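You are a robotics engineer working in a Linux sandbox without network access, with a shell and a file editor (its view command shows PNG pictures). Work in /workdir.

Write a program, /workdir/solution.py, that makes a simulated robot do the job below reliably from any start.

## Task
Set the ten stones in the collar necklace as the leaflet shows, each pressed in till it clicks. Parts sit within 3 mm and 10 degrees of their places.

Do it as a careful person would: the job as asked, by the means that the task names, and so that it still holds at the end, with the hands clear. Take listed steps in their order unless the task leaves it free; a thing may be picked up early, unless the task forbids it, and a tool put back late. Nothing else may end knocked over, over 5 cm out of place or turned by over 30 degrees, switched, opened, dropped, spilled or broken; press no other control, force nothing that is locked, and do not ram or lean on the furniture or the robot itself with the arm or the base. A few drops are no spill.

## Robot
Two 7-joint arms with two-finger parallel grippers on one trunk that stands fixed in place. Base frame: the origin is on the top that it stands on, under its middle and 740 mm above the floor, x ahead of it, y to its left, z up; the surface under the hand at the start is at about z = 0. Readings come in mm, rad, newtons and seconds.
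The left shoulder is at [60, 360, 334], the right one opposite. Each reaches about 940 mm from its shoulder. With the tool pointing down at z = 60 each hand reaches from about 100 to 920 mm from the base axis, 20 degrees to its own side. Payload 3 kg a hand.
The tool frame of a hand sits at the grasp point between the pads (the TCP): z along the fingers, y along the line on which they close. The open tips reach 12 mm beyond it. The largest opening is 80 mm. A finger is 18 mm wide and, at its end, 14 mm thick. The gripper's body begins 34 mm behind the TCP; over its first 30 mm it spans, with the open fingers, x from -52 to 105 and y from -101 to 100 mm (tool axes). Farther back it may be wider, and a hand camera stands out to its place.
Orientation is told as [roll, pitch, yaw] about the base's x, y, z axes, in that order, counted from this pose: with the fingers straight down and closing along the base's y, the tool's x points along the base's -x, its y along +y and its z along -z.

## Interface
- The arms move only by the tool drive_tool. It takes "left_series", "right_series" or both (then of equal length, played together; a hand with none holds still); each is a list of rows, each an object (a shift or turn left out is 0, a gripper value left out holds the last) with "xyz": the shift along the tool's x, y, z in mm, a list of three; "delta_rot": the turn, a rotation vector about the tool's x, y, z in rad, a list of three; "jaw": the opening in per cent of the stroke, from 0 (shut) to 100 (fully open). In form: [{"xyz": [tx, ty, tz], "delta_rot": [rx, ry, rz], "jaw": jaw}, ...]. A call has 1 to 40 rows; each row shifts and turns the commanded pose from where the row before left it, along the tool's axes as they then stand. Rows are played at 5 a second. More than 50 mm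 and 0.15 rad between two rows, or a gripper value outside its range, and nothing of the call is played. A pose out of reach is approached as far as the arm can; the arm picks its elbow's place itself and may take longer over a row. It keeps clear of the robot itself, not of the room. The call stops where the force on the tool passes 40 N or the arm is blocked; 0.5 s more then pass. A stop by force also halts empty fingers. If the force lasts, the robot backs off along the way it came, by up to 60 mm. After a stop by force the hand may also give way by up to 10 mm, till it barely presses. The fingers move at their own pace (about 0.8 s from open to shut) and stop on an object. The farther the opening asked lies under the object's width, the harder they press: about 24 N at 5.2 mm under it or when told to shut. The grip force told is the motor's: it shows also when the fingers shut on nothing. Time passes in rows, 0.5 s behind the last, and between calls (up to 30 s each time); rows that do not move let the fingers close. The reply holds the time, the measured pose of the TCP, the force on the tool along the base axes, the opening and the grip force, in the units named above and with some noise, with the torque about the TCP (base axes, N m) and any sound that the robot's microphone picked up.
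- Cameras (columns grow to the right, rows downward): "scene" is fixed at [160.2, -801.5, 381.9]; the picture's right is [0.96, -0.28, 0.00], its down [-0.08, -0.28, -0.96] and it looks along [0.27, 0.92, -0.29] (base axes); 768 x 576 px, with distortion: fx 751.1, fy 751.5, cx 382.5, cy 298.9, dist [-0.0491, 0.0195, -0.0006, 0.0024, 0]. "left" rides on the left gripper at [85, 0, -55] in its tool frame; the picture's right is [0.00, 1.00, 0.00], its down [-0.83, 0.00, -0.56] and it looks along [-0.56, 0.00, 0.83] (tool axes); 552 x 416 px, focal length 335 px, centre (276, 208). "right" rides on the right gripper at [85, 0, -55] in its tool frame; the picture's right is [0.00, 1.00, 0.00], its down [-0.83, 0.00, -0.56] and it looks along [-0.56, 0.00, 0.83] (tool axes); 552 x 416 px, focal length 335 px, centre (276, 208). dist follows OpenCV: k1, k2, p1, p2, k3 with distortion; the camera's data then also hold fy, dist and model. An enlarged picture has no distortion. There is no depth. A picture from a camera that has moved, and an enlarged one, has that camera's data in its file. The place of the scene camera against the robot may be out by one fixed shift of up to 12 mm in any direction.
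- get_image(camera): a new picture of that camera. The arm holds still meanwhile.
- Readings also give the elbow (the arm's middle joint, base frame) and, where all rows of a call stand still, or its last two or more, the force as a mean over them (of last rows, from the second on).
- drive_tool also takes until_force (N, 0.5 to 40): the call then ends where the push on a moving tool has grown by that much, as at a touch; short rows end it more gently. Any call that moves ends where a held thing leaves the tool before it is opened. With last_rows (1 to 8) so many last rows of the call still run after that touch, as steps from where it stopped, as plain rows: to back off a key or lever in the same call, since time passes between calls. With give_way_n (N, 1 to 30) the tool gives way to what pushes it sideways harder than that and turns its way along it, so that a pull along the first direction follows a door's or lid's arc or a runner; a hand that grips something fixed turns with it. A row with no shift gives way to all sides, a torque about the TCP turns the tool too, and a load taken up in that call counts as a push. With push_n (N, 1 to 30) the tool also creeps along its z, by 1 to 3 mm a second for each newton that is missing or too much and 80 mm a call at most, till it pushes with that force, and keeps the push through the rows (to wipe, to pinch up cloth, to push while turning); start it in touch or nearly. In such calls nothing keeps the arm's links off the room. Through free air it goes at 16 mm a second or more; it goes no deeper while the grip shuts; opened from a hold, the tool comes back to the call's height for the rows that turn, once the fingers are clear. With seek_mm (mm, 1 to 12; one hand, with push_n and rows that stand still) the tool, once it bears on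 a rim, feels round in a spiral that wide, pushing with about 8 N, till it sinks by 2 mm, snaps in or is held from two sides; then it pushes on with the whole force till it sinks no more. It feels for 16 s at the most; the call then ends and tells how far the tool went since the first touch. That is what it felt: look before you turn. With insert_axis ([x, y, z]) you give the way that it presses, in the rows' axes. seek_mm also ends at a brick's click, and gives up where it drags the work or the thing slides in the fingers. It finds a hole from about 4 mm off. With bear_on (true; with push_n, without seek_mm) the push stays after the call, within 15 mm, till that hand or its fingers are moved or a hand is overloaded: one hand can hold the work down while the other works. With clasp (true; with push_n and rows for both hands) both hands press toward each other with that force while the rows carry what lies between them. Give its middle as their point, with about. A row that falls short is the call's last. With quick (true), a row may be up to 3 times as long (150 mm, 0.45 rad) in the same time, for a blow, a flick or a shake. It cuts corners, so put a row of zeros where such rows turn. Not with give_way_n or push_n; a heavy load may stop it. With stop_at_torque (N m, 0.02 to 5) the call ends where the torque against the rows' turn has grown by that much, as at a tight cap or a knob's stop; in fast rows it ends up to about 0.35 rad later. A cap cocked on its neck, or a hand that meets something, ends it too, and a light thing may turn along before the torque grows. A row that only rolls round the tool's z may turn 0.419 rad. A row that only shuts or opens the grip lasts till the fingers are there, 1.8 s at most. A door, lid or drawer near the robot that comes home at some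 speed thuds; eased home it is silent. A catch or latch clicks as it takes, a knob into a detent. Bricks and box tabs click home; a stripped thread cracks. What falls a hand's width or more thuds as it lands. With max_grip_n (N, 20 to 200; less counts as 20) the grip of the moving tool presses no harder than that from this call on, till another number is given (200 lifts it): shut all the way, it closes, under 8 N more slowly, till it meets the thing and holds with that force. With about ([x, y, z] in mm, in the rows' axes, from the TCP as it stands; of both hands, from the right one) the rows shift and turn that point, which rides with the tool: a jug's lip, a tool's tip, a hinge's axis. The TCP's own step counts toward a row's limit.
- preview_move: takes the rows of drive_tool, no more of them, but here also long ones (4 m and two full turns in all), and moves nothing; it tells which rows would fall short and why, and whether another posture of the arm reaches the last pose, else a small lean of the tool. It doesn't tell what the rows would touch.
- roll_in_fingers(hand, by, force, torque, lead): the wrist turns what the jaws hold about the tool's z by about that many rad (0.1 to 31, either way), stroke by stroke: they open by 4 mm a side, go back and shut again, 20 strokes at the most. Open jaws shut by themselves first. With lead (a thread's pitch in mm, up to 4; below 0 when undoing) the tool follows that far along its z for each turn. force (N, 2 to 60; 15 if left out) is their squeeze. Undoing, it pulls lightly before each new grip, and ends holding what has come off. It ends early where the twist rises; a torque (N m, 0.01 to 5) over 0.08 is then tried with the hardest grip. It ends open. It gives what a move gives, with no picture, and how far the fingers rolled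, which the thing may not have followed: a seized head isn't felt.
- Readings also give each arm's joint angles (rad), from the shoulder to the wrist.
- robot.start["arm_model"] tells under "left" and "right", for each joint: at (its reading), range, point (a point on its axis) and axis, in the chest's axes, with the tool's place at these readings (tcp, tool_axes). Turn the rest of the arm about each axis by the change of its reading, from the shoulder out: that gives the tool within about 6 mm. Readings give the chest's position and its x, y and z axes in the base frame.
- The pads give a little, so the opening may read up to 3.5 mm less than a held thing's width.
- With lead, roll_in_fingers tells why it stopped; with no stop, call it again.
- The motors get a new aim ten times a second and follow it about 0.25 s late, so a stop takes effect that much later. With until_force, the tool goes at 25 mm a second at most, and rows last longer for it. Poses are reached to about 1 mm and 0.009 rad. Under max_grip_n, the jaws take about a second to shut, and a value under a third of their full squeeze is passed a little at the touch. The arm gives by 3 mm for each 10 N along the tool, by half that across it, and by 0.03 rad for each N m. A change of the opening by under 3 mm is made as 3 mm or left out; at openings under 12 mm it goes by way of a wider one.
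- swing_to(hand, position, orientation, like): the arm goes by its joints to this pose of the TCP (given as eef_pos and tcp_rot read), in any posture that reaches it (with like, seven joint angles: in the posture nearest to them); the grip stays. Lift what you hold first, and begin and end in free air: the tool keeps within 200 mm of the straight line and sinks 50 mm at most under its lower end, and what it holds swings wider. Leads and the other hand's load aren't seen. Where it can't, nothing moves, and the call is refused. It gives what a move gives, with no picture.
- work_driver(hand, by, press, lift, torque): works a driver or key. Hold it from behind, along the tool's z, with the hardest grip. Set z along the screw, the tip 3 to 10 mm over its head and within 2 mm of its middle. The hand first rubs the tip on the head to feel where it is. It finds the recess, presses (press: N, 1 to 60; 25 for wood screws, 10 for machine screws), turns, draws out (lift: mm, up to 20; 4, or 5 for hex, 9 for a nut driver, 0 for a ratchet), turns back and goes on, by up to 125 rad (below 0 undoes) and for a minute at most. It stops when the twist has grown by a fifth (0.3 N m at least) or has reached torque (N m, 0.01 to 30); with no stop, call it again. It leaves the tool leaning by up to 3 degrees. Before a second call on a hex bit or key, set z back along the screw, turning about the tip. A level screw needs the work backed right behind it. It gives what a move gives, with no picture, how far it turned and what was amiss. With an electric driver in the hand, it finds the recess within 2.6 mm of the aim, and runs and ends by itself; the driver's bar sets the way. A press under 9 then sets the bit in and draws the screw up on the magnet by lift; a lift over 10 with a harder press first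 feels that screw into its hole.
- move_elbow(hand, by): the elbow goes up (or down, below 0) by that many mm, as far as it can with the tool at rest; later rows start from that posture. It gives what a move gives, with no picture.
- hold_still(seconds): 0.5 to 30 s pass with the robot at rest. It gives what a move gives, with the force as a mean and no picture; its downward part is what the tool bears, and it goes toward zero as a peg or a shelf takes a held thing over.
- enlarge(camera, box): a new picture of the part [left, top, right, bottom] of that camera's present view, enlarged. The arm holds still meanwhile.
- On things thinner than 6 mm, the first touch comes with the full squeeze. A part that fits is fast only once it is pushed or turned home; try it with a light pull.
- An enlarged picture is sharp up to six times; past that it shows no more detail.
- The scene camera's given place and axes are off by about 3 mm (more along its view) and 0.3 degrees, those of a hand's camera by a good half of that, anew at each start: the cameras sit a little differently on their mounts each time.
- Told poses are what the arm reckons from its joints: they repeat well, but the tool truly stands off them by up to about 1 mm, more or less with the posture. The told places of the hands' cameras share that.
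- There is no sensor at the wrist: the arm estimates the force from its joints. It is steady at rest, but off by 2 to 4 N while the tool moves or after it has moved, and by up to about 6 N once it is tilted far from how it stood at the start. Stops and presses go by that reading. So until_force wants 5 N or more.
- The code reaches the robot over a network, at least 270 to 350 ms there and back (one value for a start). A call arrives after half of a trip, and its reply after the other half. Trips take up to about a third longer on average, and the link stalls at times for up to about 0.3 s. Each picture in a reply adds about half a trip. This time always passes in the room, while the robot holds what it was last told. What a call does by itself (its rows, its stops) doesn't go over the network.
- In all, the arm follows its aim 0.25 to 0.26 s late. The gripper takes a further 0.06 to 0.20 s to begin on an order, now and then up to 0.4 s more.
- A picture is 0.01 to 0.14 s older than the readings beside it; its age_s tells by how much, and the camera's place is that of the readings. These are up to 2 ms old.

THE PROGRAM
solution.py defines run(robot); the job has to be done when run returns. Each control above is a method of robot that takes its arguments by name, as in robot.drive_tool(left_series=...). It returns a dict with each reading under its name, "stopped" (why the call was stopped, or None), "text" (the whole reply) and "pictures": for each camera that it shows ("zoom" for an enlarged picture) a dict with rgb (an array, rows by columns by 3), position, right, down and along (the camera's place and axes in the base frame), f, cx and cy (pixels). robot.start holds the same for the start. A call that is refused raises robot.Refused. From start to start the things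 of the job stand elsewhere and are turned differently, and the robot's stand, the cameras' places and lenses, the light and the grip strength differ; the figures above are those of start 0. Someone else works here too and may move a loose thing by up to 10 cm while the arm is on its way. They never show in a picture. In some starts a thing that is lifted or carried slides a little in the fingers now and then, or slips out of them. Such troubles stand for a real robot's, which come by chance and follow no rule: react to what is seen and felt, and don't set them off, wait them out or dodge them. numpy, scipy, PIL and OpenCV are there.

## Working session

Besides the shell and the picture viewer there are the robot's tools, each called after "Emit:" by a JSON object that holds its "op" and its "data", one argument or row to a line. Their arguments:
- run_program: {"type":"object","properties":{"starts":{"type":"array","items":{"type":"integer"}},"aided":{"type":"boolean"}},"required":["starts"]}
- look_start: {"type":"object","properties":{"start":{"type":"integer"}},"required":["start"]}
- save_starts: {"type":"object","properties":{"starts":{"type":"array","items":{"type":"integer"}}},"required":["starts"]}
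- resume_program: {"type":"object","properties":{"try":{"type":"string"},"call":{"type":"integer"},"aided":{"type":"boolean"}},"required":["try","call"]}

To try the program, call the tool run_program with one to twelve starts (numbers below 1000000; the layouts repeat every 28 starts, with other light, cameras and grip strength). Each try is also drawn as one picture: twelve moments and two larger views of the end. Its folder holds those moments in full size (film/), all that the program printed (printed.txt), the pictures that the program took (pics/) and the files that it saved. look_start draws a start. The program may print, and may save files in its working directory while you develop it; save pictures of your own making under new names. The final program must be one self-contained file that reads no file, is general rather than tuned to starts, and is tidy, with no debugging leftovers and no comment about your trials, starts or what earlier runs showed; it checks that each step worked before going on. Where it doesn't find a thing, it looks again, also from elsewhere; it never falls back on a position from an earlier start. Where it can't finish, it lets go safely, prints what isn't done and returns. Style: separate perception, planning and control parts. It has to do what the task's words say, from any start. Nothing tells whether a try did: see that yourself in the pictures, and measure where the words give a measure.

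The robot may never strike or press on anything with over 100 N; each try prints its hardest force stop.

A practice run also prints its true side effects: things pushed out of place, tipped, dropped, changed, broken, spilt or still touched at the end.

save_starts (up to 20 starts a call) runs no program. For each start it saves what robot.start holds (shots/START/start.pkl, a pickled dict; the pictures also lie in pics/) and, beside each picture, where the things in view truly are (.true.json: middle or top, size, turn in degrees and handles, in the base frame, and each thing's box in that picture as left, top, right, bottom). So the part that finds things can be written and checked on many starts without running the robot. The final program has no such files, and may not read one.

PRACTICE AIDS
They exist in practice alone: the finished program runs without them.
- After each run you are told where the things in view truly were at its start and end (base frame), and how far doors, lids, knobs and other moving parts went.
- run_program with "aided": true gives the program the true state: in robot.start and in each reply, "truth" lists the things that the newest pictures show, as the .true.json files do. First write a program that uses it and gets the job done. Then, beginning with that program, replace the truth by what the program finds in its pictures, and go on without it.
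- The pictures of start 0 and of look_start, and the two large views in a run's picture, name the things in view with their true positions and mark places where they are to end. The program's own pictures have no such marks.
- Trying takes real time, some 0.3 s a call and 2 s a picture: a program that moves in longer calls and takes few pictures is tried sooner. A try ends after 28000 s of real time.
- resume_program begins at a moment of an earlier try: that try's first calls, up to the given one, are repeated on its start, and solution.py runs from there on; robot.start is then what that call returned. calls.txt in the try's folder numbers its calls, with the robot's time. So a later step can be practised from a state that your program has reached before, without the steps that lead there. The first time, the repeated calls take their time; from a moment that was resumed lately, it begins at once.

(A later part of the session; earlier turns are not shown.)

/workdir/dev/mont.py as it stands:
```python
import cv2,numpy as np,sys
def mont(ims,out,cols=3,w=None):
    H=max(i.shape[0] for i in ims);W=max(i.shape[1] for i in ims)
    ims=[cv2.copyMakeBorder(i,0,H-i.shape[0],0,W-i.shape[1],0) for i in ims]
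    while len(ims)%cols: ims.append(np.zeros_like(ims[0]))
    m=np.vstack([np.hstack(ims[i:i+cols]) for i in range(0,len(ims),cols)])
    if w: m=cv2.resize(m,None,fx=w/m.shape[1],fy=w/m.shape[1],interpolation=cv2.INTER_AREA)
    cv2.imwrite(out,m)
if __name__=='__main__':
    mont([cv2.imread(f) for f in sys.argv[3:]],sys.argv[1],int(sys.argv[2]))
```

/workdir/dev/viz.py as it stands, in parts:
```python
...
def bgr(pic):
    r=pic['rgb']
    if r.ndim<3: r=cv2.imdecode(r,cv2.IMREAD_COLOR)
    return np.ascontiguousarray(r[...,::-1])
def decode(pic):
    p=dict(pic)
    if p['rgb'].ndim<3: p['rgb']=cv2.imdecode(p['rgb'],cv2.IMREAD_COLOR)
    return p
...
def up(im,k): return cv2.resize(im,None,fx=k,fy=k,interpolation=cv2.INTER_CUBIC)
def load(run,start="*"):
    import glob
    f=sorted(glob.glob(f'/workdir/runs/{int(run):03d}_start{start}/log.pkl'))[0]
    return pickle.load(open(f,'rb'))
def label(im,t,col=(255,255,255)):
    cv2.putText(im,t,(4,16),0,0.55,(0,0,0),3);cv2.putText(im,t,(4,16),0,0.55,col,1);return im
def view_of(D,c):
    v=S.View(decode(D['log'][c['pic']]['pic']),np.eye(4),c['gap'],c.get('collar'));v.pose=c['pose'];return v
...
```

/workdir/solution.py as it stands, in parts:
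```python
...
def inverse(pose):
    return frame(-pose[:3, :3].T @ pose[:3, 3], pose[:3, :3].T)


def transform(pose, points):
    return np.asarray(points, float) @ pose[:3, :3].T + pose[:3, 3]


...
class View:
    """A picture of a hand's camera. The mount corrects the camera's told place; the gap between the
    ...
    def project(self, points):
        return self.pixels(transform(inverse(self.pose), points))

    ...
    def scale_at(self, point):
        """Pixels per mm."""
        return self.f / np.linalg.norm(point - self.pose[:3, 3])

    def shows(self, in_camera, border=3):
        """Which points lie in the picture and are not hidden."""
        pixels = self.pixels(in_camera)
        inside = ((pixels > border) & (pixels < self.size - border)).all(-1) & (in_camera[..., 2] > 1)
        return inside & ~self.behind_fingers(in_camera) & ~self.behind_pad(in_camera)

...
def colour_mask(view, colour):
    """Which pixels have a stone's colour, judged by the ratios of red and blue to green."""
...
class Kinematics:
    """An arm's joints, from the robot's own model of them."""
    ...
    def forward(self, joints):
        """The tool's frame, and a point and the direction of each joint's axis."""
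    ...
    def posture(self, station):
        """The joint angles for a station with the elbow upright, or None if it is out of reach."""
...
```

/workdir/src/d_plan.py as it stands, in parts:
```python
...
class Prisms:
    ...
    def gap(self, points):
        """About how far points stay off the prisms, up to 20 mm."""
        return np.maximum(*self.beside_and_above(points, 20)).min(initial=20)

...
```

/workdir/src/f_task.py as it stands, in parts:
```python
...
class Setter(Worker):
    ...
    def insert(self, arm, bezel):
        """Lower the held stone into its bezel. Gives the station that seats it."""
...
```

```bash
cd /workdir && grep -v '###' runs/020_start13/printed.txt | sed -n '1,/TURNED left yellow/p' | tail -8 | cut -c1-220; echo; grep -v '###' runs/020_start13/printed.txt | sed -n '/^\[26[0-9]/,/^\[34[0-9]/p' | cut -c1-220; echo == 16;  grep -v '###' runs/020_start16/printed.txt | sed -n '/^\[ 8[0-9]/,/^\[19[0-9]/p' | cut -c1-200
```

```text
[ 85   112] standing red [175.  -59.7  -0.2] 127.9 1.0 0.38 0.83
[ 87   119] swing [ 0.17 -0.39 -0.15  2.24 -0.06  1.28  0.05] [-0.01  0.01  0.01  0.    0.01 -0.   -0.  ]
[ 88   120] swing [ 0.   -0.38  0.    2.24  0.    1.28 -0.  ] [ 0. -0. -0.  0. -0. -0. -0.]
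[ 88   120] grip left [402.58 287.24  16.43  -0.53   0.13  -1.81] 16.4 30 22.08 4 Style(pitch=-0.55, along=0, side=0, high=False)
[ 90   124] standing yellow [403.5 293.2   0.6] 3.9 1.0 0.85 0.29
[ 92   124] standing purple [148.6  58.5  -0.2] 159.0 1.0 0.13 0.86
exp the stone is no longer where it was
[ 92   124] ----- TURNED left yellow stone [np.float64(0.0)]

[261   447] swing [ 0.21 -0.39 -0.18  2.24 -0.07  1.28  0.06] [-0.01  0.01  0.01  0.    0.01 -0.   -0.  ]
[262   449] swing [ 0.   -0.38  0.    2.24  0.    1.28 -0.  ] [-0. -0.  0.  0.  0. -0.  0.]
[262   449] grip left [175.05 -62.89  16.43   0.55   0.    -4.71] 23.1 37 27.7 4 Style(pitch=-0.55, along=0, side=0, high=False)
[264   457] standing red [174.1 -58.9  -0.3] -50.1 1.0 0.37 0.72
[269   465] gap 21.8 width 23.1 force 44.8
[270   465] held red [ 1.18 -1.41  0.23] across 1.11 [ 1.3  0.7 -0.6] 0.84
[272   471]    >> stopped in row 10 (left hand): the held thing left the tool; the commanded pose is now the measured one thud
exp the left hand stopped in row 10 (left hand): the held thing left the tool; the commanded pose is now the measured one
[272   471] ----- TURNED middle red stone []
[275   476] swing [ 1.07  0.24  0.22  2.18 -0.12  1.27 -2.92] [-0.05 -0.    0.05 -0.   -0.01  0.    0.01]
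[276   478] swing [ 1.28  0.23  0.    2.18 -0.07  1.26 -2.96] [-0.08  0.    0.08 -0.   -0.02  0.    0.01]
[280   488] standing red [ 335.9 -150.5   19.9] 76.9 1.0 0.07 0.96
[281   493]    >> stopped in row 10 (left hand): the arm was blocked (forearm on something outside); the commanded pose is now the measured one 
middle red stone: the left hand stopped in row 10 (left hand): the arm was blocked (forearm on something outside); the commanded pose is now the measured one
[282   494] swing [ 0.98 -0.69 -0.19  2.79 -0.14  1.03  0.89] [-0.04  0.01  0.04  0.    0.03 -0.01 -0.02]
[283   496] swing [ 0.79 -0.67  0.    2.79  0.01  1.02  0.77] [ 0.02 -0.   -0.02  0.   -0.01 -0.    0.01]
[285   500] swing [ 0.51 -0.45 -0.43  2.23 -0.19  1.31  0.17] [-0.03  0.04  0.02  0.01  0.03 -0.02 -0.02]
[286   502] swing [ 0.25 -0.41 -0.21  2.23 -0.1   1.29  0.08] [ 0.04  0.02 -0.05  0.   -0.   -0.01  0.  ]
[287   503] swing [ 0.   -0.38  0.    2.24 -0.    1.28  0.  ] [ 0.03 -0.   -0.02  0.   -0.   -0.    0.  ]
[287   503] grip right [ 335.89 -150.48   38.8     0.      0.      1.34] 21.0 35 1.0 4 
[289   508] standing red [ 335.5 -149.8   20.2] 77.4 1.0 0.11 0.96
[293   515] gap 18.8 width 21.0 force 45.0
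[294   515] held red [ 1.05 -0.9   0.33] across 1.21 [-0.   0.  -0.1] 0.91
[296   519] held red [1.04 2.37 0.28] across 2.53 [0.2 0.1 0.1] 0.92
[297   522]    >> stopped in row 5 (right hand): the held thing left the tool; the commanded pose is now the measured one 
middle red stone: the right hand stopped in row 5 (right hand): the held thing left the tool; the commanded pose is now the measured one
[302   533] swing [ 0.27 -0.4  -0.23  2.23 -0.09  1.29  0.08] [ 0.02  0.01 -0.02  0.   -0.   -0.01  0.  ]
[303   534] swing [ 0.   -0.38  0.    2.24  0.    1.28 -0.  ] [ 0. -0. -0.  0. -0.  0. -0.]
[306   539] standing red [354.9 -35.1  20.1] -167.4 1.0 0.06 0.92
[307   542] swing [ 0.61 -0.13  0.56  2.58  0.12  0.66  1.07] [-0.02  0.01  0.02  0.   -0.01 -0.    0.01]
[308   543] swing [ 0.89 -0.12  0.28  2.58  0.06  0.66  1.11] [-0.08  0.01  0.08  0.    0.   -0.   -0.  ]
[309   545] swing [ 1.16 -0.1   0.    2.59  0.    0.66  1.16] [ 0.03  0.   -0.03 -0.   -0.01 -0.    0.  ]
[311   551] swing [ 0.26 -0.4  -0.23  2.23 -0.09  1.29  0.08] [ 0.01  0.01 -0.01  0.   -0.   -0.    0.  ]
[312   553] swing [ 0.   -0.38  0.    2.24 -0.    1.28  0.  ] [ 0. -0. -0.  0.  0.  0. -0.]
[312   553] grip right [354.86 -35.08  38.8    0.     0.     0.87] 23.1 37 1.12 4 
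[314   557] standing red [354.6 -35.5  20.2] 11.9 1.0 0.09 0.93
[318   564] gap 21.6 width 23.1 force 45.1
[319   564] held red [ 0.75 -0.64  0.24] across 1.0 [-0.  -0.1  0.7] 0.92
[320   567]    >> stopped in row 4 (right hand): the held thing left the tool; the commanded pose is now the measured one 
middle red stone: the right hand stopped in row 4 (right hand): the held thing left the tool; the commanded pose is now the measured one
[324   574] swing [ 0.6   0.11  0.17  2.55 -0.04  0.49  0.16] [-0.04 -0.    0.04  0.   -0.01 -0.    0.01]
[325   575] swing [0.78 0.11 0.   2.55 0.01 0.49 0.13] [-0.08  0.    0.08  0.   -0.02 -0.    0.01]
[328   578] standing red [384.8 -40.6  20.2] 18.0 1.0 0.07 0.94
[328   578] grip right [384.82 -40.57  38.8    0.     0.     0.97] 23.1 37 1.06 4 
[330   582] standing red [384.4 -40.5  20.2] 17.3 1.0 0.07 0.97
[334   589] gap 21.6 width 23.1 force 45.0
[335   589] held red [ 0.67 -0.65  0.35] across 0.93 [-0.6 -0.3  0.4] 0.92
[337   592] held red [-0.23  0.27  0.34] across 0.44 [ 0.1 -0.  -0. ] 0.91
[339   594] held red [-0.04 -0.08  0.45] across 0.31 [-0.1  0.1  0.1] 0.92
[340   594] hover collar [ 0.01 -0.15  0.2 ] 0.75
== 16
[ 82   100] standing green [192.8 -60.2  -0.2] -8.8 1.0 0.36 0.82
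[ 83   100] standing green [166.8  87.4  -0.2] 36.0 1.0 0.2 0.76
[ 83   100] grip right [224.19 235.83  16.43   0.54  -0.09   1.41] 16.4 30 22.75 4 Style(pitch=-0.55, along=4, side=0, high=False)
[ 85   106] standing yellow [223.  228.7   0.6] 9.1 1.0 0.69 0.44
exp the stone is no longer where it was
[ 86   106] ----- TURNED left yellow stone [np.float64(0.0)]
[ 90   111] standing yellow [223.6 236.    0.2] 4.7 1.0 0.73 0.92
[ 91   114] swing [ 1.23  0.21  0.    2.17 -0.    0.76 -0.67] [-0.03  0.    0.03 -0.   -0.01  0.    0.01]
[ 91   114] grip right [223.57 235.99  18.8    0.     0.     1.65] 17.0 31 2.09 4 
[ 93   116] standing yellow [223.8 235.    0.6] 10.9 1.0 0.77 0.52
[ 95   116] standing yellow [223.6 235.9   0.6] 3.8 1.0 0.78 0.95
left yellow stone: the stone is no longer where it was
[ 96   119] grip right [223.61 235.86  18.8    0.     0.     2.16] 17.0 31 2.29 4 
[ 98   121] standing yellow [224.  235.5   0.6] 10.0 1.0 0.75 0.45
[100   121] standing yellow [223.7 235.9   0.6] 4.2 1.0 0.76 0.93
left yellow stone: the stone is no longer where it was
[101   124] grip right [223.68 235.93  18.8    0.     0.     0.33] 16.4 30 2.41 6 
[103   131] standing yellow [221.2 235.3   0.5] 10.1 1.0 0.75 0.42
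[105   131] standing yellow [223.  235.9   0.5] 8.0 1.0 0.77 0.53
left yellow stone: the stone is no longer where it was
[109   137] standing yellow [223.4 236.2   0.2] 4.5 1.0 0.76 0.92
[109   137] grip right [223.43 236.15  18.8    0.     0.     2.7 ] 17.0 31 2.51 4 
[111   141] standing yellow [227.9 234.1   0.6] 16.5 1.0 0.74 0.52
[113   141] standing yellow [228.  234.2   0.6] 14.7 1.0 0.71 0.52
left yellow stone: the stone is no longer where it was
[117   146] standing yellow [223.5 236.1   0.2] 4.3 1.0 0.73 0.91
[117   146] grip right [223.54 236.08  18.8    0.     0.     3.22] 17.0 31 2.72 4 
[119   150] standing yellow [228.  236.5   0.6] 9.3 1.0 0.84 0.47
[121   150] standing yellow [228.1 236.6   0.6] 4.6 1.0 0.83 0.48
left yellow stone: the stone is no longer where it was
[125   156] standing yellow [223.4 236.    0.2] 4.5 1.0 0.73 0.9
[125   156] grip right [223.44 236.01  18.8    0.     0.     4.79] 17.0 31 3.34 4 
[127   163] standing yellow [222.9 241.1   0.5] 16.3 1.0 0.95 0.49
[129   163] standing yellow [223.4 237.1   0.6] 11.6 1.0 0.92 0.47
left yellow stone: the stone is no longer where it was
[131   168] swing [ 1.09  0.5   0.23  1.96 -0.17  0.72 -3.38] [-0.05 -0.01  0.05  0.   -0.03 -0.01  0.02]
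[132   169] swing [ 1.3   0.48  0.    1.96 -0.    0.7  -3.49] [-0.07  0.    0.07  0.   -0.04 -0.    0.03]
[135   174] standing yellow [223.4 236.    0.2] 4.3 1.0 0.72 0.9
[136   177] swing [ 1.44  0.22 -0.21  2.17  0.06  0.76 -0.71] [-0.04 -0.01  0.04  0.   -0.02 -0.    0.01]
[137   178] swing [ 1.23  0.21  0.    2.17 -0.    0.76 -0.67] [-0.02  0.    0.02 -0.   -0.01  0.    0.01]
[137   178] grip right [223.41 235.99  18.8    0.     0.    -0.06] 16.9 31 3.68 4 
[139   182] standing yellow [218.8 236.4   0.6] 16.6 1.0 0.74 0.51
[141   182] standing yellow [218.9 236.3   0.5] 6.1 1.0 0.74 0.43
left yellow stone: the stone is no longer where it was
[145   189] standing yellow [223.7 236.2   0.2] 4.1 1.0 0.74 0.93
[145   189] grip right [223.66 236.24  18.8    0.     0.     3.61] 16.9 31 4.86 4 
[147   195] standing yellow [227.4 238.5   0.6] 7.8 1.0 0.91 0.47
[149   195] standing yellow [227.4 238.4   0.6] 5.7 1.0 0.9 0.48
left yellow stone: the stone is no longer where it was
[151   199] swing [ 1.14  0.49  0.17  1.96 -0.13  0.71 -2.22] [-0.06 -0.    0.06 -0.   -0.04  0.    0.03]
[152   200] swing [ 1.3   0.48  0.    1.96 -0.    0.7  -2.3 ] [-0.05 -0.    0.05 -0.   -0.04  0.    0.02]
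[155   204] standing yellow [223.5 235.9   0.2] 4.3 1.0 0.69 0.92
[155   204] grip right [223.47 235.91  18.8    0.     0.     1.25] 16.9 31 6.4 4 
[157   208] standing yellow [222.2 231.7   0.4] 22.0 1.0 0.73 0.38
[159   208] standing yellow [223.  233.7   0.4] 27.1 1.0 0.74 0.39
left yellow stone: the stone is no longer where it was
[163   212] standing yellow [223.6 236.    0.2] 4.5 1.0 0.74 0.91
[163   212] grip right [223.58 236.04  18.8    0.     0.     4.4 ] 16.9 31 7.38 4 
[165   219] standing yellow [224.2 238.5   0.6] 3.7 1.0 0.9 0.41
[167   219] standing yellow [224.2 238.3   0.6] 0.1 1.0 0.92 0.42
left yellow stone: the stone is no longer where it was
[171   226] standing yellow [223.5 236.1   0.2] 4.4 1.0 0.74 0.88
[171   226] grip right [223.49 236.11  13.5    0.     0.     1.65] 17.0 31 2.06 4 Style(pitch=0.0, along=0, side=0, high=False)
[173   230] standing yellow [223.5 235.7   0.6] 3.3 1.0 0.74 0.92
[177   237] gap 15.7 width 17.0 force 40.9
[178   237] held yellow [-1.03 -0.04  0.39] across 1.08 [0.3 0.1 0.6] 0.94
[181   246] put down [381.53  59.22  33.59  -0.01   0.01   0.79] tilt 0.0
[186   253] swing [ 1.17  0.29 -0.25  2.29  0.13  0.59  0.04] [ 0.   -0.01 -0.01  0.   -0.01 -0.01  0.  ]
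[187   255] swing [0.92 0.27 0.   2.3  0.   0.58 0.13] [-0.  0.  0.  0. -0. -0.  0.]
[188   259] grip left [381.29  60.5   38.8    0.     0.    -1.04] 16.4 30 0.02 4 
[190   263] standing yellow [381.   59.4  20.3] 14.7 1.0 0.63 0.9
```

```bash
cd /workdir && grep -v '###' runs/020_start16/printed.txt | sed -n '/^\[288/,/^\[33[0-9]/p;/^\[401/,/^\[47[0-9]/p;/^\[597/,/^\[615/p' | cut -c1-200
```

```text
[288   432] put down [418.59  59.84  36.42   0.29   0.69  -0.39] tilt 3.03
[291   437] ----- TURNED middle purple stone []
[295   440] standing purple [414.7  63.4  19.7] -122.3 1.0 2.48 0.32
[301   452] fallen first 0.3
[301   452] fallen purple 3 [414.7  60.1  26.9] tilt 180.0 0.84
[303   477] swing [ 0.7   0.1   0.    2.56  0.    0.48 -1.2 ] [-0.09  0.    0.09 -0.   -0.02  0.    0.01]
[303   477] grip left [413.53  59.89  36.43   0.16   0.53  -3.44] 27.4 41 21.7 4 Style(pitch=-0.55, along=4, side=0, high=False)
[305   480] still lies [0.4 0.4 0. ] 0.07
[307   480] standing purple [374.6  70.7  20.9] 120.6 1.0 1.38 0.25
middle purple stone: the stone is no longer where it was
[311   489] standing purple [359.1  82.7  19.7] -104.4 1.0 1.33 0.22
[317   501] fallen first 0.7
[317   501] fallen purple 3 [356.2  78.   27.7] tilt 90.0 0.7
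[317   501] grip left [356.38  77.89  35.05  -0.02   0.2   -3.06] 26.5 41 12.7 4 Style(pitch=-0.2, along=0, side=0, high=False)
[319   506] still lies [0.3 0.1 0.1] 0.94
[323   513] gap 19.9 width 26.5 force 40.9
[324   513] held purple [ 1.05 -2.63  3.29] across 3.65 [-3.2  1.5 15.2] 0.97
[327   522] put down [379.75  52.76  42.97   0.78   0.    -1.57] tilt 0.66
[333   530] standing purple [379.5  53.6  20.2] 49.7 1.0 0.07 0.95
[401   654] put down [383.8   60.94  37.45  -0.46   0.46   0.79] tilt 2.59
[409   669] swing [ 0.66 -0.25  0.24  2.73  0.1   0.65  0.81] [-0.    0.01  0.    0.    0.   -0.    0.  ]
[410   671] swing [ 0.88 -0.24  0.    2.74 -0.    0.65  0.88] [-0.01 -0.    0.01 -0.    0.01  0.   -0.  ]
[415   681] swing [ 0.59 -0.17  0.    2.66 -0.    0.65 -1.31] [ 0.05 -0.   -0.05 -0.   -0.01  0.    0.01]
[419   692] swing [ 0.54 -0.46 -0.45  2.23 -0.21  1.31  0.18] [-0.03  0.04  0.01  0.    0.03 -0.02 -0.03]
[420   693] swing [ 0.27 -0.42 -0.23  2.24 -0.1   1.3   0.09] [ 0.01  0.03 -0.01  0.    0.01 -0.01 -0.01]
[421   695] swing [ 0.   -0.38  0.    2.24 -0.    1.28  0.  ] [ 0.02  0.   -0.02 -0.   -0.01  0.    0.  ]
[424   700] swing [ 0.4  -0.59  0.14  2.6   0.18  1.3   0.45] [-0.01  0.    0.01 -0.    0.   -0.   -0.  ]
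[425   701] swing [ 0.56 -0.58  0.    2.61  0.11  1.28  0.52] [-0.02 -0.    0.02 -0.    0.01  0.   -0.01]
[430   712] swing [ 0.17 -0.39 -0.15  2.24 -0.06  1.28  0.05] [-0.    0.01  0.01  0.    0.   -0.   -0.  ]
[431   713] swing [ 0.   -0.38  0.    2.24 -0.    1.28  0.  ] [ 0.03 -0.   -0.02 -0.   -0.01 -0.    0.01]
[446   742] swing [ 0.45 -0.06  0.16  2.11  0.26  1.47  0.53] [-0.16  0.    0.16 -0.    0.01  0.   -0.01]
[447   743] swing [ 0.61 -0.06  0.    2.11  0.25  1.47  0.54] [-0.09 -0.    0.09 -0.    0.01  0.   -0.  ]
[451   752] swing [ 0.61 -0.06  0.    2.11  0.25  1.47  0.54] [-0. -0.  0. -0. -0. -0.  0.]
[453   756] swing [ 0.16 -0.38 -0.14  2.24 -0.05  1.29  0.04] [ 0.02  0.   -0.02  0.   -0.   -0.01  0.  ]
[454   758] swing [ 0.   -0.38  0.    2.24 -0.    1.28  0.  ] [ 0.02 -0.   -0.02  0.   -0.   -0.    0.  ]
[458   764] swing [ 0.16 -0.38 -0.13  2.24 -0.05  1.28  0.05] [ 0.01  0.   -0.01 -0.   -0.    0.    0.  ]
[459   766] swing [ 0.   -0.38  0.    2.24  0.    1.28 -0.  ] [ 0.  0. -0. -0. -0.  0.  0.]
exp there is no such stone that a hand can get at
[461   768] ----- TURNED middle red stone []
[464   774] swing [ 0.49 -0.28  0.42  2.73  0.18  0.66  0.75] [-0.03  0.01  0.03  0.    0.   -0.01 -0.  ]
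[465   775] swing [ 0.68 -0.26  0.21  2.74  0.09  0.65  0.81] [-0.03  0.01  0.04  0.    0.   -0.01 -0.  ]
[466   776] swing [ 0.88 -0.24  0.    2.74 -0.    0.65  0.88] [-0.01 -0.    0.01  0.   -0.   -0.    0.  ]
[471   786] swing [ 0.74 -0.17 -0.15  2.66 -0.04  0.65 -1.28] [-0.  0.  0. -0.  0. -0.  0.]
[597  1029] fallen first 0.67
[597  1029] fallen green 3 [353.6  61.1  30.5] tilt 90.0 0.67
[597  1029] grip left [350.56  62.36  36.06  -0.15  -0.37  -0.39] 21.3 35 4.76 4 Style(pitch=-0.4, along=0, side=0, high=False)
[599  1035] still lies [0.1 0.1 0.1] 0.93
[601  1035] standing red [380.7  69.9  19.3] 176.0 0.94 3.96 0.13
[604  1042] gap 20.3 width 21.2 force 40.5
[605  1042] held green [-0.16 -0.37  0.31] across 0.5 [-0.1  0.4 -0.5] 0.77
[607  1048]    >> stopped in row 11 (left hand): the force on the tool passed its limit at 40 N (the readings are from after the stop); the commanded pose is now the measured one 
exp the left hand stopped in row 11 (left hand): the force on the tool passed its limit at 40 N (the readings are from after the stop); the commanded pose is now the measured one
[607  1048] ----- TURNED left green stone [np.float64(0.0)]
[610  1056] lag [ 0.252 -0.435  4.166 -0.004 -0.009 -0.002]
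[611  1057] swing [-0.4   0.66  0.84  2.72 -0.2  -0.24 -1.09] [-0.  0.  0.  0. -0. -0.  0.]
left green stone: the left hand did not get to its place
[613  1061]    >> stopped in row 3 (left hand): the force on the tool passed its limit at 40 N (the readings are from after the stop); the commanded pose is now the measured one 
left green stone: the left hand stopped in row 3 (left hand): the force on the tool passed its limit at 40 N (the readings are from after the stop); the commanded pose is now the measured one
[615  1065]    >> stopped in row 3 (left hand): the force on the tool passed its limit at 40 N (the readings are from after the stop); the commanded pose is now the measured one 
```

```bash
cd /workdir/dev && cat > t23.py <<'EOF'
from viz import *
from solution import *
ims=[]
for st,ns in ((16,(85,93,98,111,173)),(13,(90,))):
    D=load(20,st)
    for c in D['calls']:
        if c['fn']=='measure_standing' and c['args'][0]=='yellow' and D['log'][c['pic']]['n'] in ns:
            v=view_of(D,c);im=bgr(D['log'][c['pic']]['pic'])
            m=colour_mask(v,'yellow');cs=cv2.findContours(m,cv2.RETR_EXTERNAL,cv2.CHAIN_APPROX_NONE)[0]
            cv2.drawContours(im,cs,-1,(255,0,0),1)
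            ims.append(im)
            bl=v.log[...,2]-v.log[...,1];print(np.percentile(bl[m>0],[5,25,50,75]).round(2),np.median(bl).round(2))
mont(ims,'/tmp/a.png',3,w=1650)
EOF
python3 t23.py
```

```text
[-1.75 -1.62 -1.37 -1.13] -0.33
[-2.1  -1.8  -1.33 -1.21] -0.36
[-2.12 -1.86 -1.45 -1.25] -0.36
[-2.07 -1.84 -1.41 -1.16] -0.35
[-2.16 -1.85 -1.29 -1.18] -0.35
[-1.94 -1.81 -1.48 -1.23] -0.16
```

View /tmp/a.png

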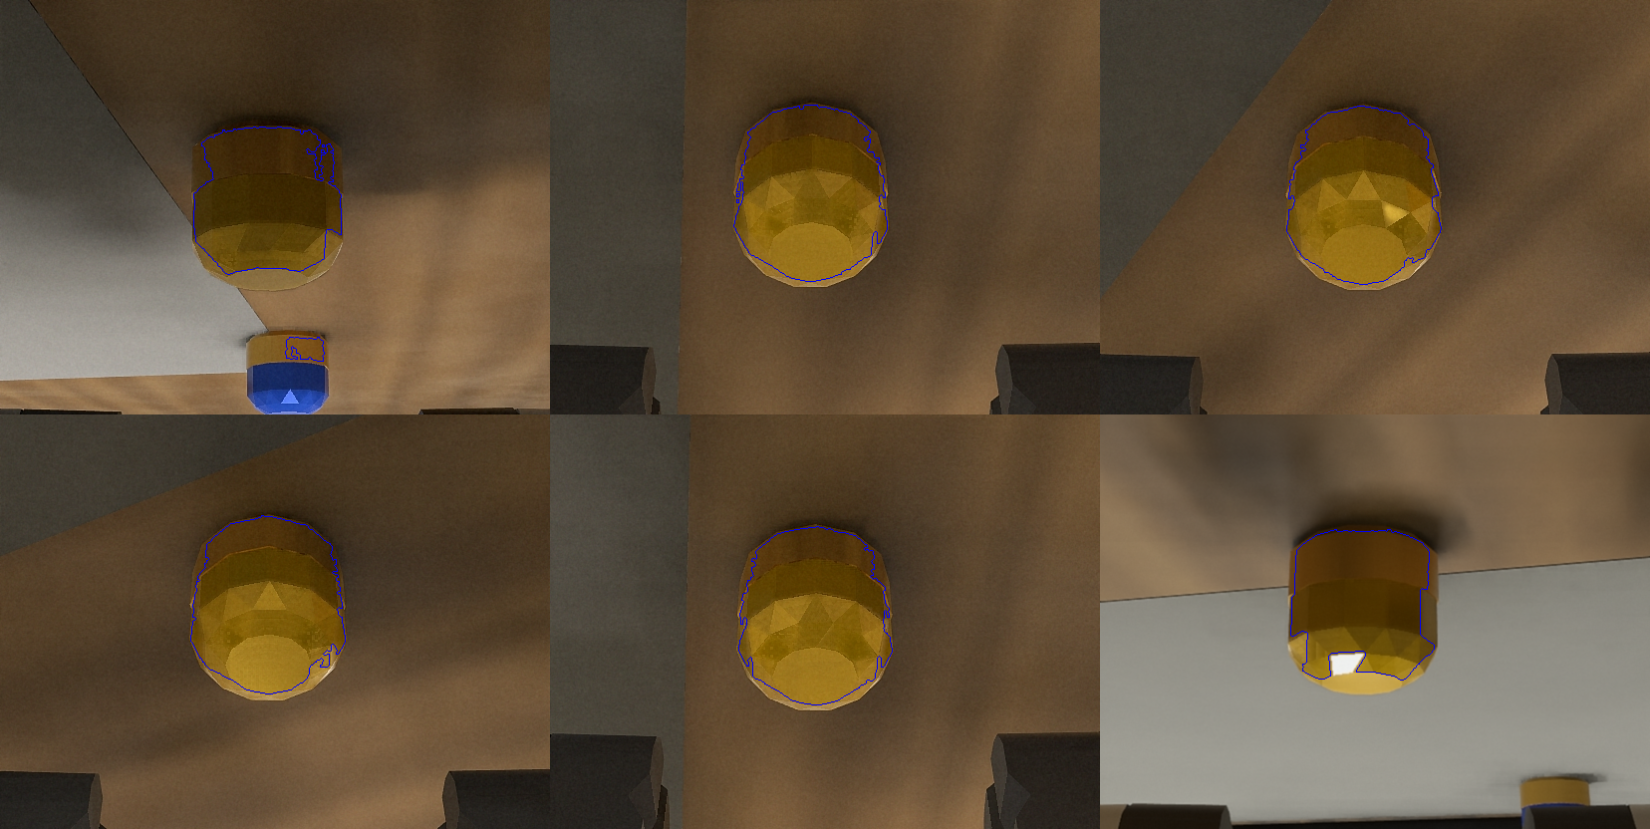

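```bash
cd /workdir/dev && cat > t24.py <<'EOF'
from viz import *
from solution import *
D=load(20,16);L=D['log'];ims=[]
P=np.array([387,56,28.])
for l in L:
    if 402<=l['n']<=432 and l['who'][-1]=='picture':
        v=View(decode(l['pic']),np.eye(4),80,None);c=v.project(P).astype(int);r=int(25*v.scale_at(P))
        if not v.shows(transform(inverse(v.pose),P[None]),r)[0]: continue
        im=bgr(l['pic']);m=colour_mask(v,'red')
        cr=cv2.resize(im[c[1]-r:c[1]+r,c[0]-r:c[0]+r],(300,300),interpolation=cv2.INTER_NEAREST)
        lg=v.log[c[1]-r:c[1]+r,c[0]-r:c[0]+r].reshape(-1,3)
        print(l['n'],round(v.scale_at(P),2),m[c[1]-r:c[1]+r,c[0]-r:c[0]+r].sum(),np.sort(lg[:,0]-lg[:,1])[[-1,-10,-30]].round(2))
        ims.append(cr)
for l in L:
    if l['n'] in(295,299,305,306,601) : ims.append(cv2.resize(bgr(l['pic']),(400,300)))
mont(ims,'/tmp/a.png',4)
EOF
python3 t24.py
```

```text
408 1.21 51 [1.37 1.3  1.06]
412 1.22 51 [1.41 1.32 1.06]
414 1.22 0 [0.89 0.83 0.73]
417 1.24 43 [1.21 1.14 0.96]
423 0.74 0 [1.14 0.95 0.76]
428 0.82 0 [0.47 0.42 0.34]
```

View /tmp/a.png

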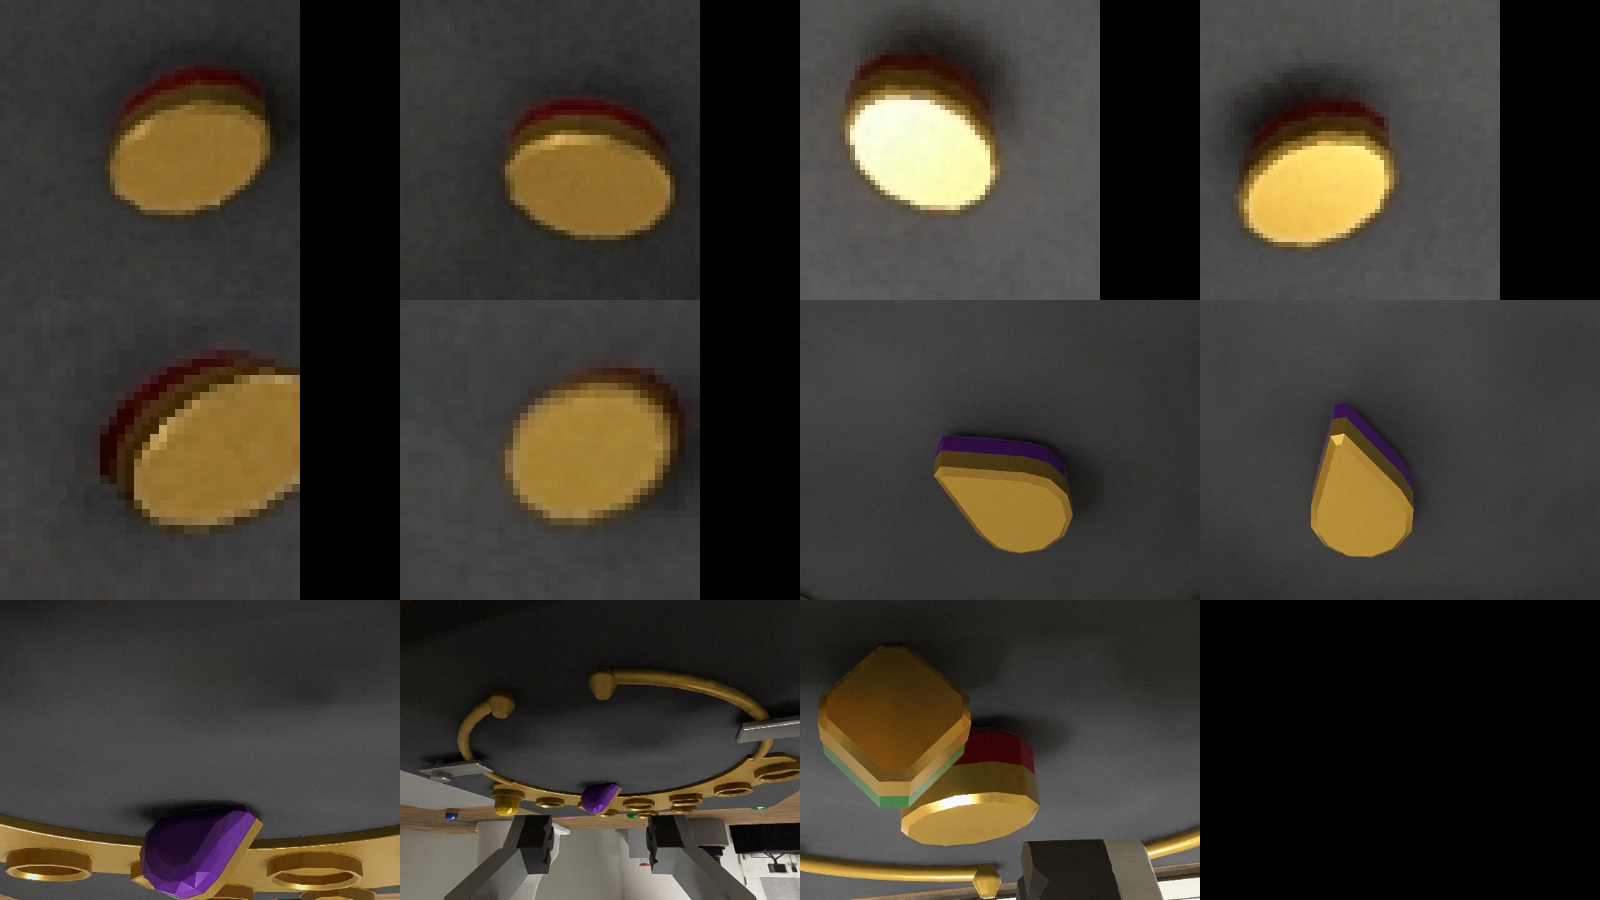

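```bash
cd /workdir && python3 - <<'EOF'
import glob,re
for f in sorted(glob.glob('runs/0[12]*/printed.txt')):
    L=[l.rstrip() for l in open(f)];n=0
    for i,l in enumerate(L):
        if ' gap ' in l: n+=1;gap=l
        if ' grip ' in l: g=l
        if ' held ' in l and 'left the tool' not in l: h=l
        if '>>' in l and 'left the tool' in l:
            print(f[5:16],'pick',n,l[:33],h.split()[2 if h[1]!=' ' else 3:][:2],gap[12:],'low' if 'Style' in g else '')
    print(f[5:16],'picks',n) if n>10 else 0
EOF
grep -n -B2 -A3 'forearm' runs/020_start13/calls.txt | cut -c1-300 | head; sed -n '279,282p' runs/020_start13/calls.txt | cut -c1-300
```

```text
013_start5/ picks 13
015_start24 picks 11
016_start1/ picks 11
016_start14 picks 11
016_start15 pick 4 [167   254]    >> stopped in row  ['held', 'pink'] gap 15.4 width 16.4 force 24.3 
016_start15 picks 13
016_start18 picks 11
016_start5/ picks 12
016_start9/ picks 11
017_start0/ pick 1 [ 87   117]    >> stopped in row  ['held', 'purple'] gap 17.4 width 18.4 force 23.9 
017_start0/ pick 8 [235   341]    >> stopped in row  ['held', 'green'] gap 20.2 width 21.2 force 24.1 
017_start0/ picks 13
017_start12 picks 12
017_start2/ picks 11
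017_start6/ pick 6 [220   321]    >> stopped in row  ['held', 'green'] gap 20.0 width 21.2 force 37.0 
017_start6/ picks 11
018_start13 pick 23 [808  1685]    >> stopped in row  ['held', 'yellow'] gap 15.4 width 16.6 force 44.7 low
018_start13 pick 26 [885  1824]    >> stopped in row  ['held', 'blue'] gap 15.1 width 16.4 force 45.0 
018_start13 picks 29
018_start16 pick 4 [181   286]    >> stopped in row  ['held', 'red'] gap 19.2 width 21.0 force 41.7 
018_start16 pick 13 [426   760]    >> stopped in row  ['held', 'green'] gap 16.8 width 18.0 force 40.7 
018_start16 picks 21
020_start13 pick 7 [272   471]    >> stopped in row  ['held', 'red'] gap 21.8 width 23.1 force 44.8 low
020_start13 pick 8 [297   522]    >> stopped in row  ['held', 'red'] gap 18.8 width 21.0 force 45.0 
020_start13 pick 9 [320   567]    >> stopped in row  ['held', 'red'] gap 21.6 width 23.1 force 45.1 
020_start13 picks 21
020_start16 picks 13
279 392.6 s drive_tool
280 394.3 s drive_tool
281 395.8 s drive_tool
282 397.1 s drive_tool
```

```bash
cd /workdir/dev && cat > t25.py <<'EOF'
from viz import *
D=load(20,13);L=D['log']
for l in L:
    if 270<=l['n']<=290: r=l['reading'];print(l['n'],l['cam'],r['t'],r['left_eef_pos'],r['left_tcp_rot'],r['left_joint angles'],r['left_elbow'])
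EOF
python3 t25.py; ls ../runs/020_start13 ../runs/020_start13/film; grep -n -E ' (48[0-9]|49[0-9])\.[0-9] s' ../runs/020_start13/calls.txt; grep -h 'blocked' ../runs/0[12]*/printed.txt | grep '>>' | cut -c1-140; grep -v '###' ../runs/020_start13/printed.txt | grep -A3 -B3 '^\[281' | cut -c1-200
```

```text
270 left 464.9 [174.6, -62.2, 16.2] [0.002, -0.55, 1.613] [0.96, 0.606, 0.365, 2.15, -0.37, 1.007, -3.056] [175.2, 144.0, 550.0]
279 left 488.2 [123.3, -59.8, 196.3] [-0.002, -0.004, -0.004] [1.492, -0.14, -0.073, 2.63, -0.023, 0.651, 1.435] [69.1, 322.9, 658.1]
280 left 488.2 [123.3, -59.8, 196.3] [-0.002, -0.004, -0.004] [1.492, -0.14, -0.073, 2.63, -0.023, 0.651, 1.435] [69.1, 322.9, 658.1]
289 right 507.5 [500.0, 360.6, 420.0] [0.0, 0.0, -0.002] [0.534, -0.426, -0.457, 2.234, -0.19, 1.299, 0.162] [24.0, 422.9, 651.9]
290 right 507.5 [500.0, 360.6, 420.0] [0.0, 0.0, -0.002] [0.534, -0.426, -0.457, 2.234, -0.19, 1.299, 0.162] [24.0, 422.9, 651.9]
../runs/020_start13:
calls.txt
film
film.png
log.pkl
pics
printed.txt
solution.py

../runs/020_start13/film:
00_0s.png
01_34s.png
02_85s.png
03_120s.png
04_192s.png
05_275s.png
06_434s.png
07_602s.png
08_747s.png
09_875s.png
10_1078s.png
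11_1240s.png
337:337 487.1 s drive_tool
338:338 488.2 s drive_tool
339:339 488.6 s get_image
340:340 489.2 s enlarge
341:341 490.0 s preview_move
342:342 492.8 s drive_tool
343:343 494.3 s swing_to
344:344 495.6 s swing_to
345:345 496.0 s preview_move
346:346 498.9 s drive_tool
[294   447]    >> stopped in row 18 (right hand): the arm was blocked (arm near the robot's body); the commanded pose is now the measured on
[281   493]    >> stopped in row 10 (left hand): the arm was blocked (forearm on something outside); the commanded pose is now the measured 
[275   476] swing [ 1.07  0.24  0.22  2.18 -0.12  1.27 -2.92] [-0.05 -0.    0.05 -0.   -0.01  0.    0.01]
[276   478] swing [ 1.28  0.23  0.    2.18 -0.07  1.26 -2.96] [-0.08  0.    0.08 -0.   -0.02  0.    0.01]
[280   488] standing red [ 335.9 -150.5   19.9] 76.9 1.0 0.07 0.96
[281   493]    >> stopped in row 10 (left hand): the arm was blocked (forearm on something outside); the commanded pose is now the measured one 
middle red stone: the left hand stopped in row 10 (left hand): the arm was blocked (forearm on something outside); the commanded pose is now the measured one
[282   494] swing [ 0.98 -0.69 -0.19  2.79 -0.14  1.03  0.89] [-0.04  0.01  0.04  0.    0.03 -0.01 -0.02]
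[283   496] swing [ 0.79 -0.67  0.    2.79  0.01  1.02  0.77] [ 0.02 -0.   -0.02  0.   -0.01 -0.    0.01]
```

View /workdir/runs/020_start13/film.png

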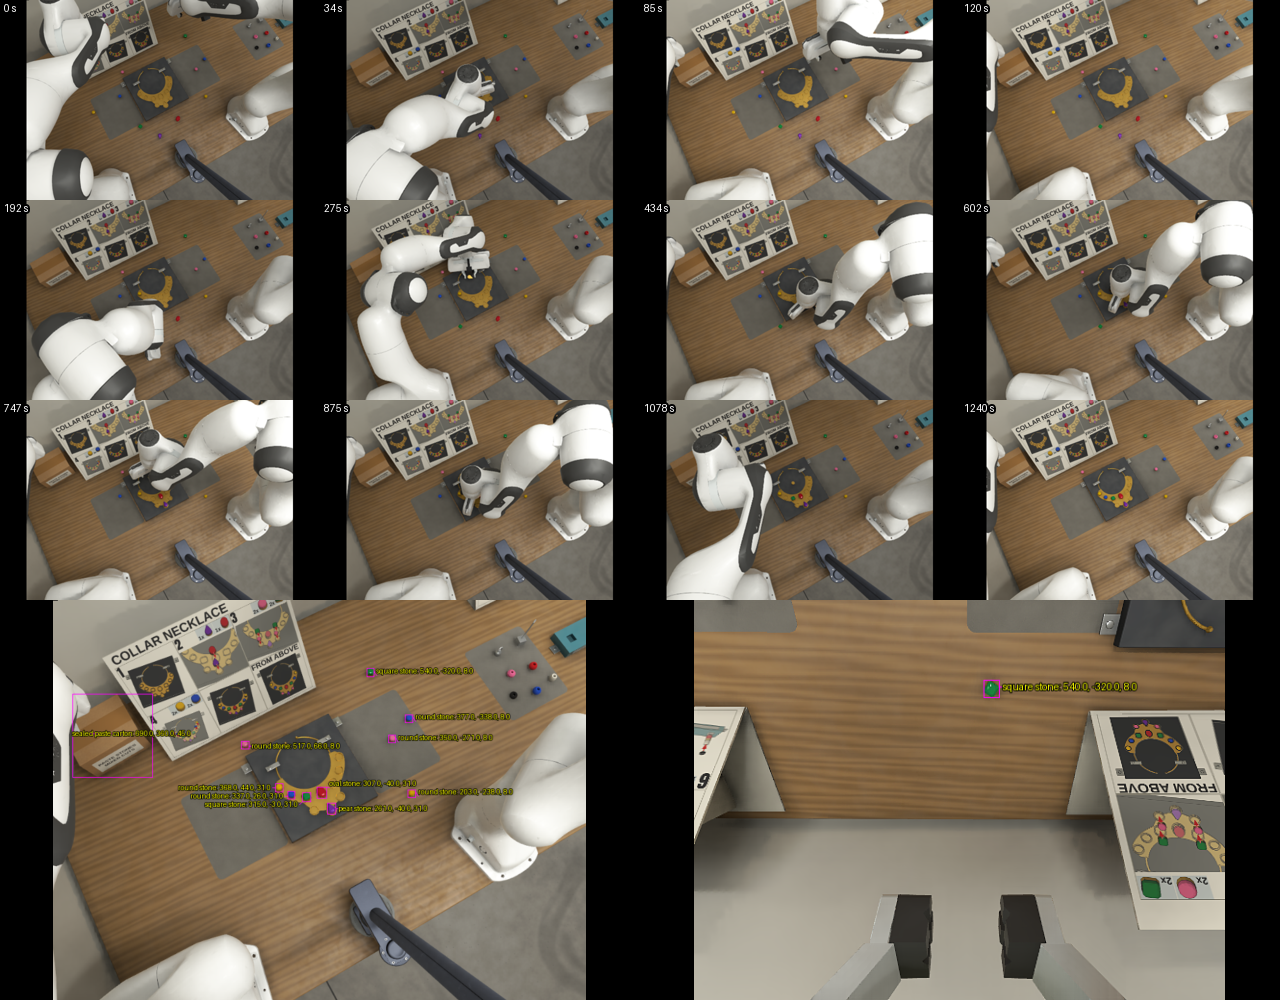

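```bash
cd /workdir && python3 - <<'EOF'
import cv2,glob,sys
sys.path.insert(0,'dev')
from mont import mont
mont([cv2.imread('start0/pics/000_scene.png'),cv2.imread('runs/020_start13/film/06_434s.png')],'/tmp/a.png',2)
EOF
cat start0/pics/000_scene.json | head -c 600
```

```text
{"position": [160.2, -801.5, 381.9], "right": [0.9594, -0.2821, 0.0], "down": [-0.082, -0.2788, -0.9568], "along": [0.2699, 0.918, -0.2906], "f": 751.1, "cx": 382.5, "cy": 298.9, "fy": 751.5, "dist": [-0.0491, 0.0195, -0.0006, 0.0024, 0], "model": "radial", "age_s": 0.092}
```

View /tmp/a.png

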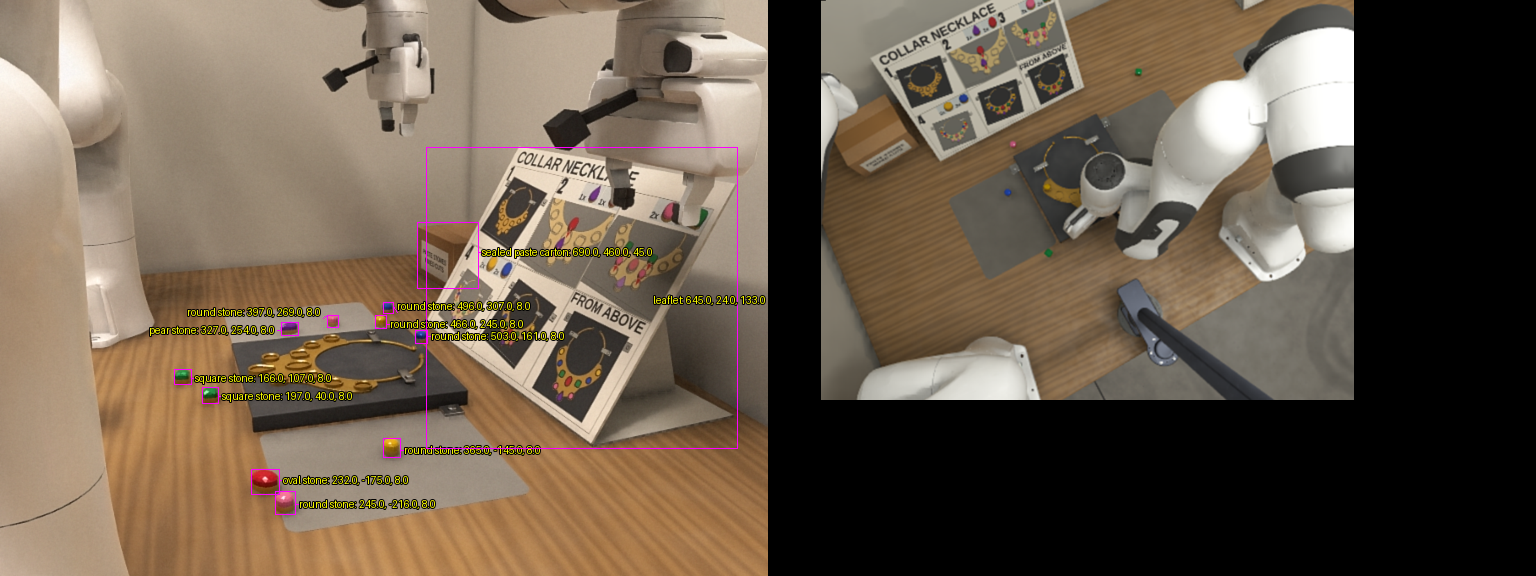

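```bash
cd /workdir/dev && cat > t26.py <<'EOF'
from viz import *
from solution import *
st=pickle.load(open('/workdir/shots/13/start.pkl','rb'))
K=Kinematics(st,'left')
for q in ([0.79,-0.67,0,2.79,0.01,1.02,0.77],[1.17,-0.71,-0.38,2.79,-0.29,1.04,1.01]):
    T,P,A=K.forward(np.array(q));print(T[:3,3].round(),P.round().tolist())
print(K.ranges)
print(K.posture(np.array([123,-60,420,0,0,0.])),K.posture(np.array([190,14,420,0,0,0.])),K.posture(np.array([256,88,420,0,0,0.])))
EOF
python3 t26.py; python3 -c "
import pickle;s=pickle.load(open('/workdir/shots/13/start.pkl','rb'));print([k for k in s]);print(s['text'][:1500])"
```

```text
[289. 127. 296.] [[60.0, 360.0, 334.0], [60.0, 360.0, 334.0], [-78.0, 499.0, 581.0], [-33.0, 453.0, 633.0], [228.0, 190.0, 503.0], [228.0, 190.0, 503.0], [290.0, 127.0, 396.0]]
[291. 128. 292.] [[60.0, 360.0, 334.0], [60.0, 360.0, 334.0], [-20.0, 550.0, 573.0], [30.0, 508.0, 623.0], [244.0, 203.0, 498.0], [244.0, 203.0, 498.0], [291.0, 128.0, 392.0]]
[[-2.862  2.862]
 [-1.728  1.728]
 [-2.862  2.862]
 [ 0.105  3.037]
 [-2.862  2.862]
 [-0.576  3.124]
 [-3.648  2.077]]
[ 1.422 -0.425  0.     2.28   0.     1.286  1.421] [ 1.211 -0.602  0.     2.42   0.     1.323  1.211] [ 0.946 -0.717  0.     2.497  0.     1.361  0.946]
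['stopped', 'text', 't', 'left_eef_pos', 'left_tcp_rot', 'left_ft_force', 'left_wrist_torque', 'left_finger_gap', 'left_finger_force', 'left_joint angles', 'left_elbow', 'right_eef_pos', 'right_tcp_rot', 'right_ft_force', 'right_wrist_torque', 'right_finger_gap', 'right_finger_force', 'right_joint angles', 'right_elbow', 'chest position', 'chest axes', 'pictures', 'arm_model']
t: 0.0
left_eef_pos: [549.8, 152.9, 300.9]
left_tcp_rot: [0.0, 0.0, 0.0]
left_ft_force: [0.0, 0.0, 0.0]
left_wrist_torque: [0.0, 0.0, 0.0]
left_finger_gap: 80.0
left_finger_force: 0.1
left_joint angles: [0.325, -0.014, 0.075, 2.169, 0.002, 0.986, 0.398]
left_elbow: [132.0, 328.9, 650.8]
right_eef_pos: [504.5, -280.7, 291.4]
right_tcp_rot: [0.0, 0.002, -0.002]
right_ft_force: [0.0, 0.0, 0.0]
right_wrist_torque: [0.0, 0.0, 0.0]
right_finger_gap: 80.0
right_finger_force: 0.0
right_joint angles: [0.096, -0.237, 0.079, 2.445, 0.024, 0.935, 0.159]
right_elbow: [65.1, -353.1, 661.0]
chest position: [-0.1, -0.0, 333.8]
chest axes: [[1.0, 0.0, 0.0], [0.0, 1.0, 0.0], [0.0, 0.0, 1.0]]
```

```bash
cd /workdir/dev && cat > t27.py <<'EOF'
from viz import *
from solution import *
ims=[]
for s in (13,0,9,18):
    st=pickle.load(open(f'/workdir/shots/{s}/start.pkl','rb'));p=st['pictures']['scene']
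    v=View(p,np.eye(4),80,None);im=bgr(p)
    for y in range(500,1001,100):
        P=v.project(np.array([[x,y,0.] for x in (0,800)])).astype(int);cv2.line(im,tuple(P[0].tolist()),tuple(P[1].tolist()),(0,255,0),1);cv2.putText(im,str(y),tuple(v.project(np.array([250+(y-500)*.4,y,0.])).astype(int).tolist()),0,.4,(0,0,255))
    ims.append(label(up(im[150:400,50:550],1.6),str(s)))
mont(ims,'/tmp/a.png',2)
EOF
python3 t27.py
```

```text
(no output)
```

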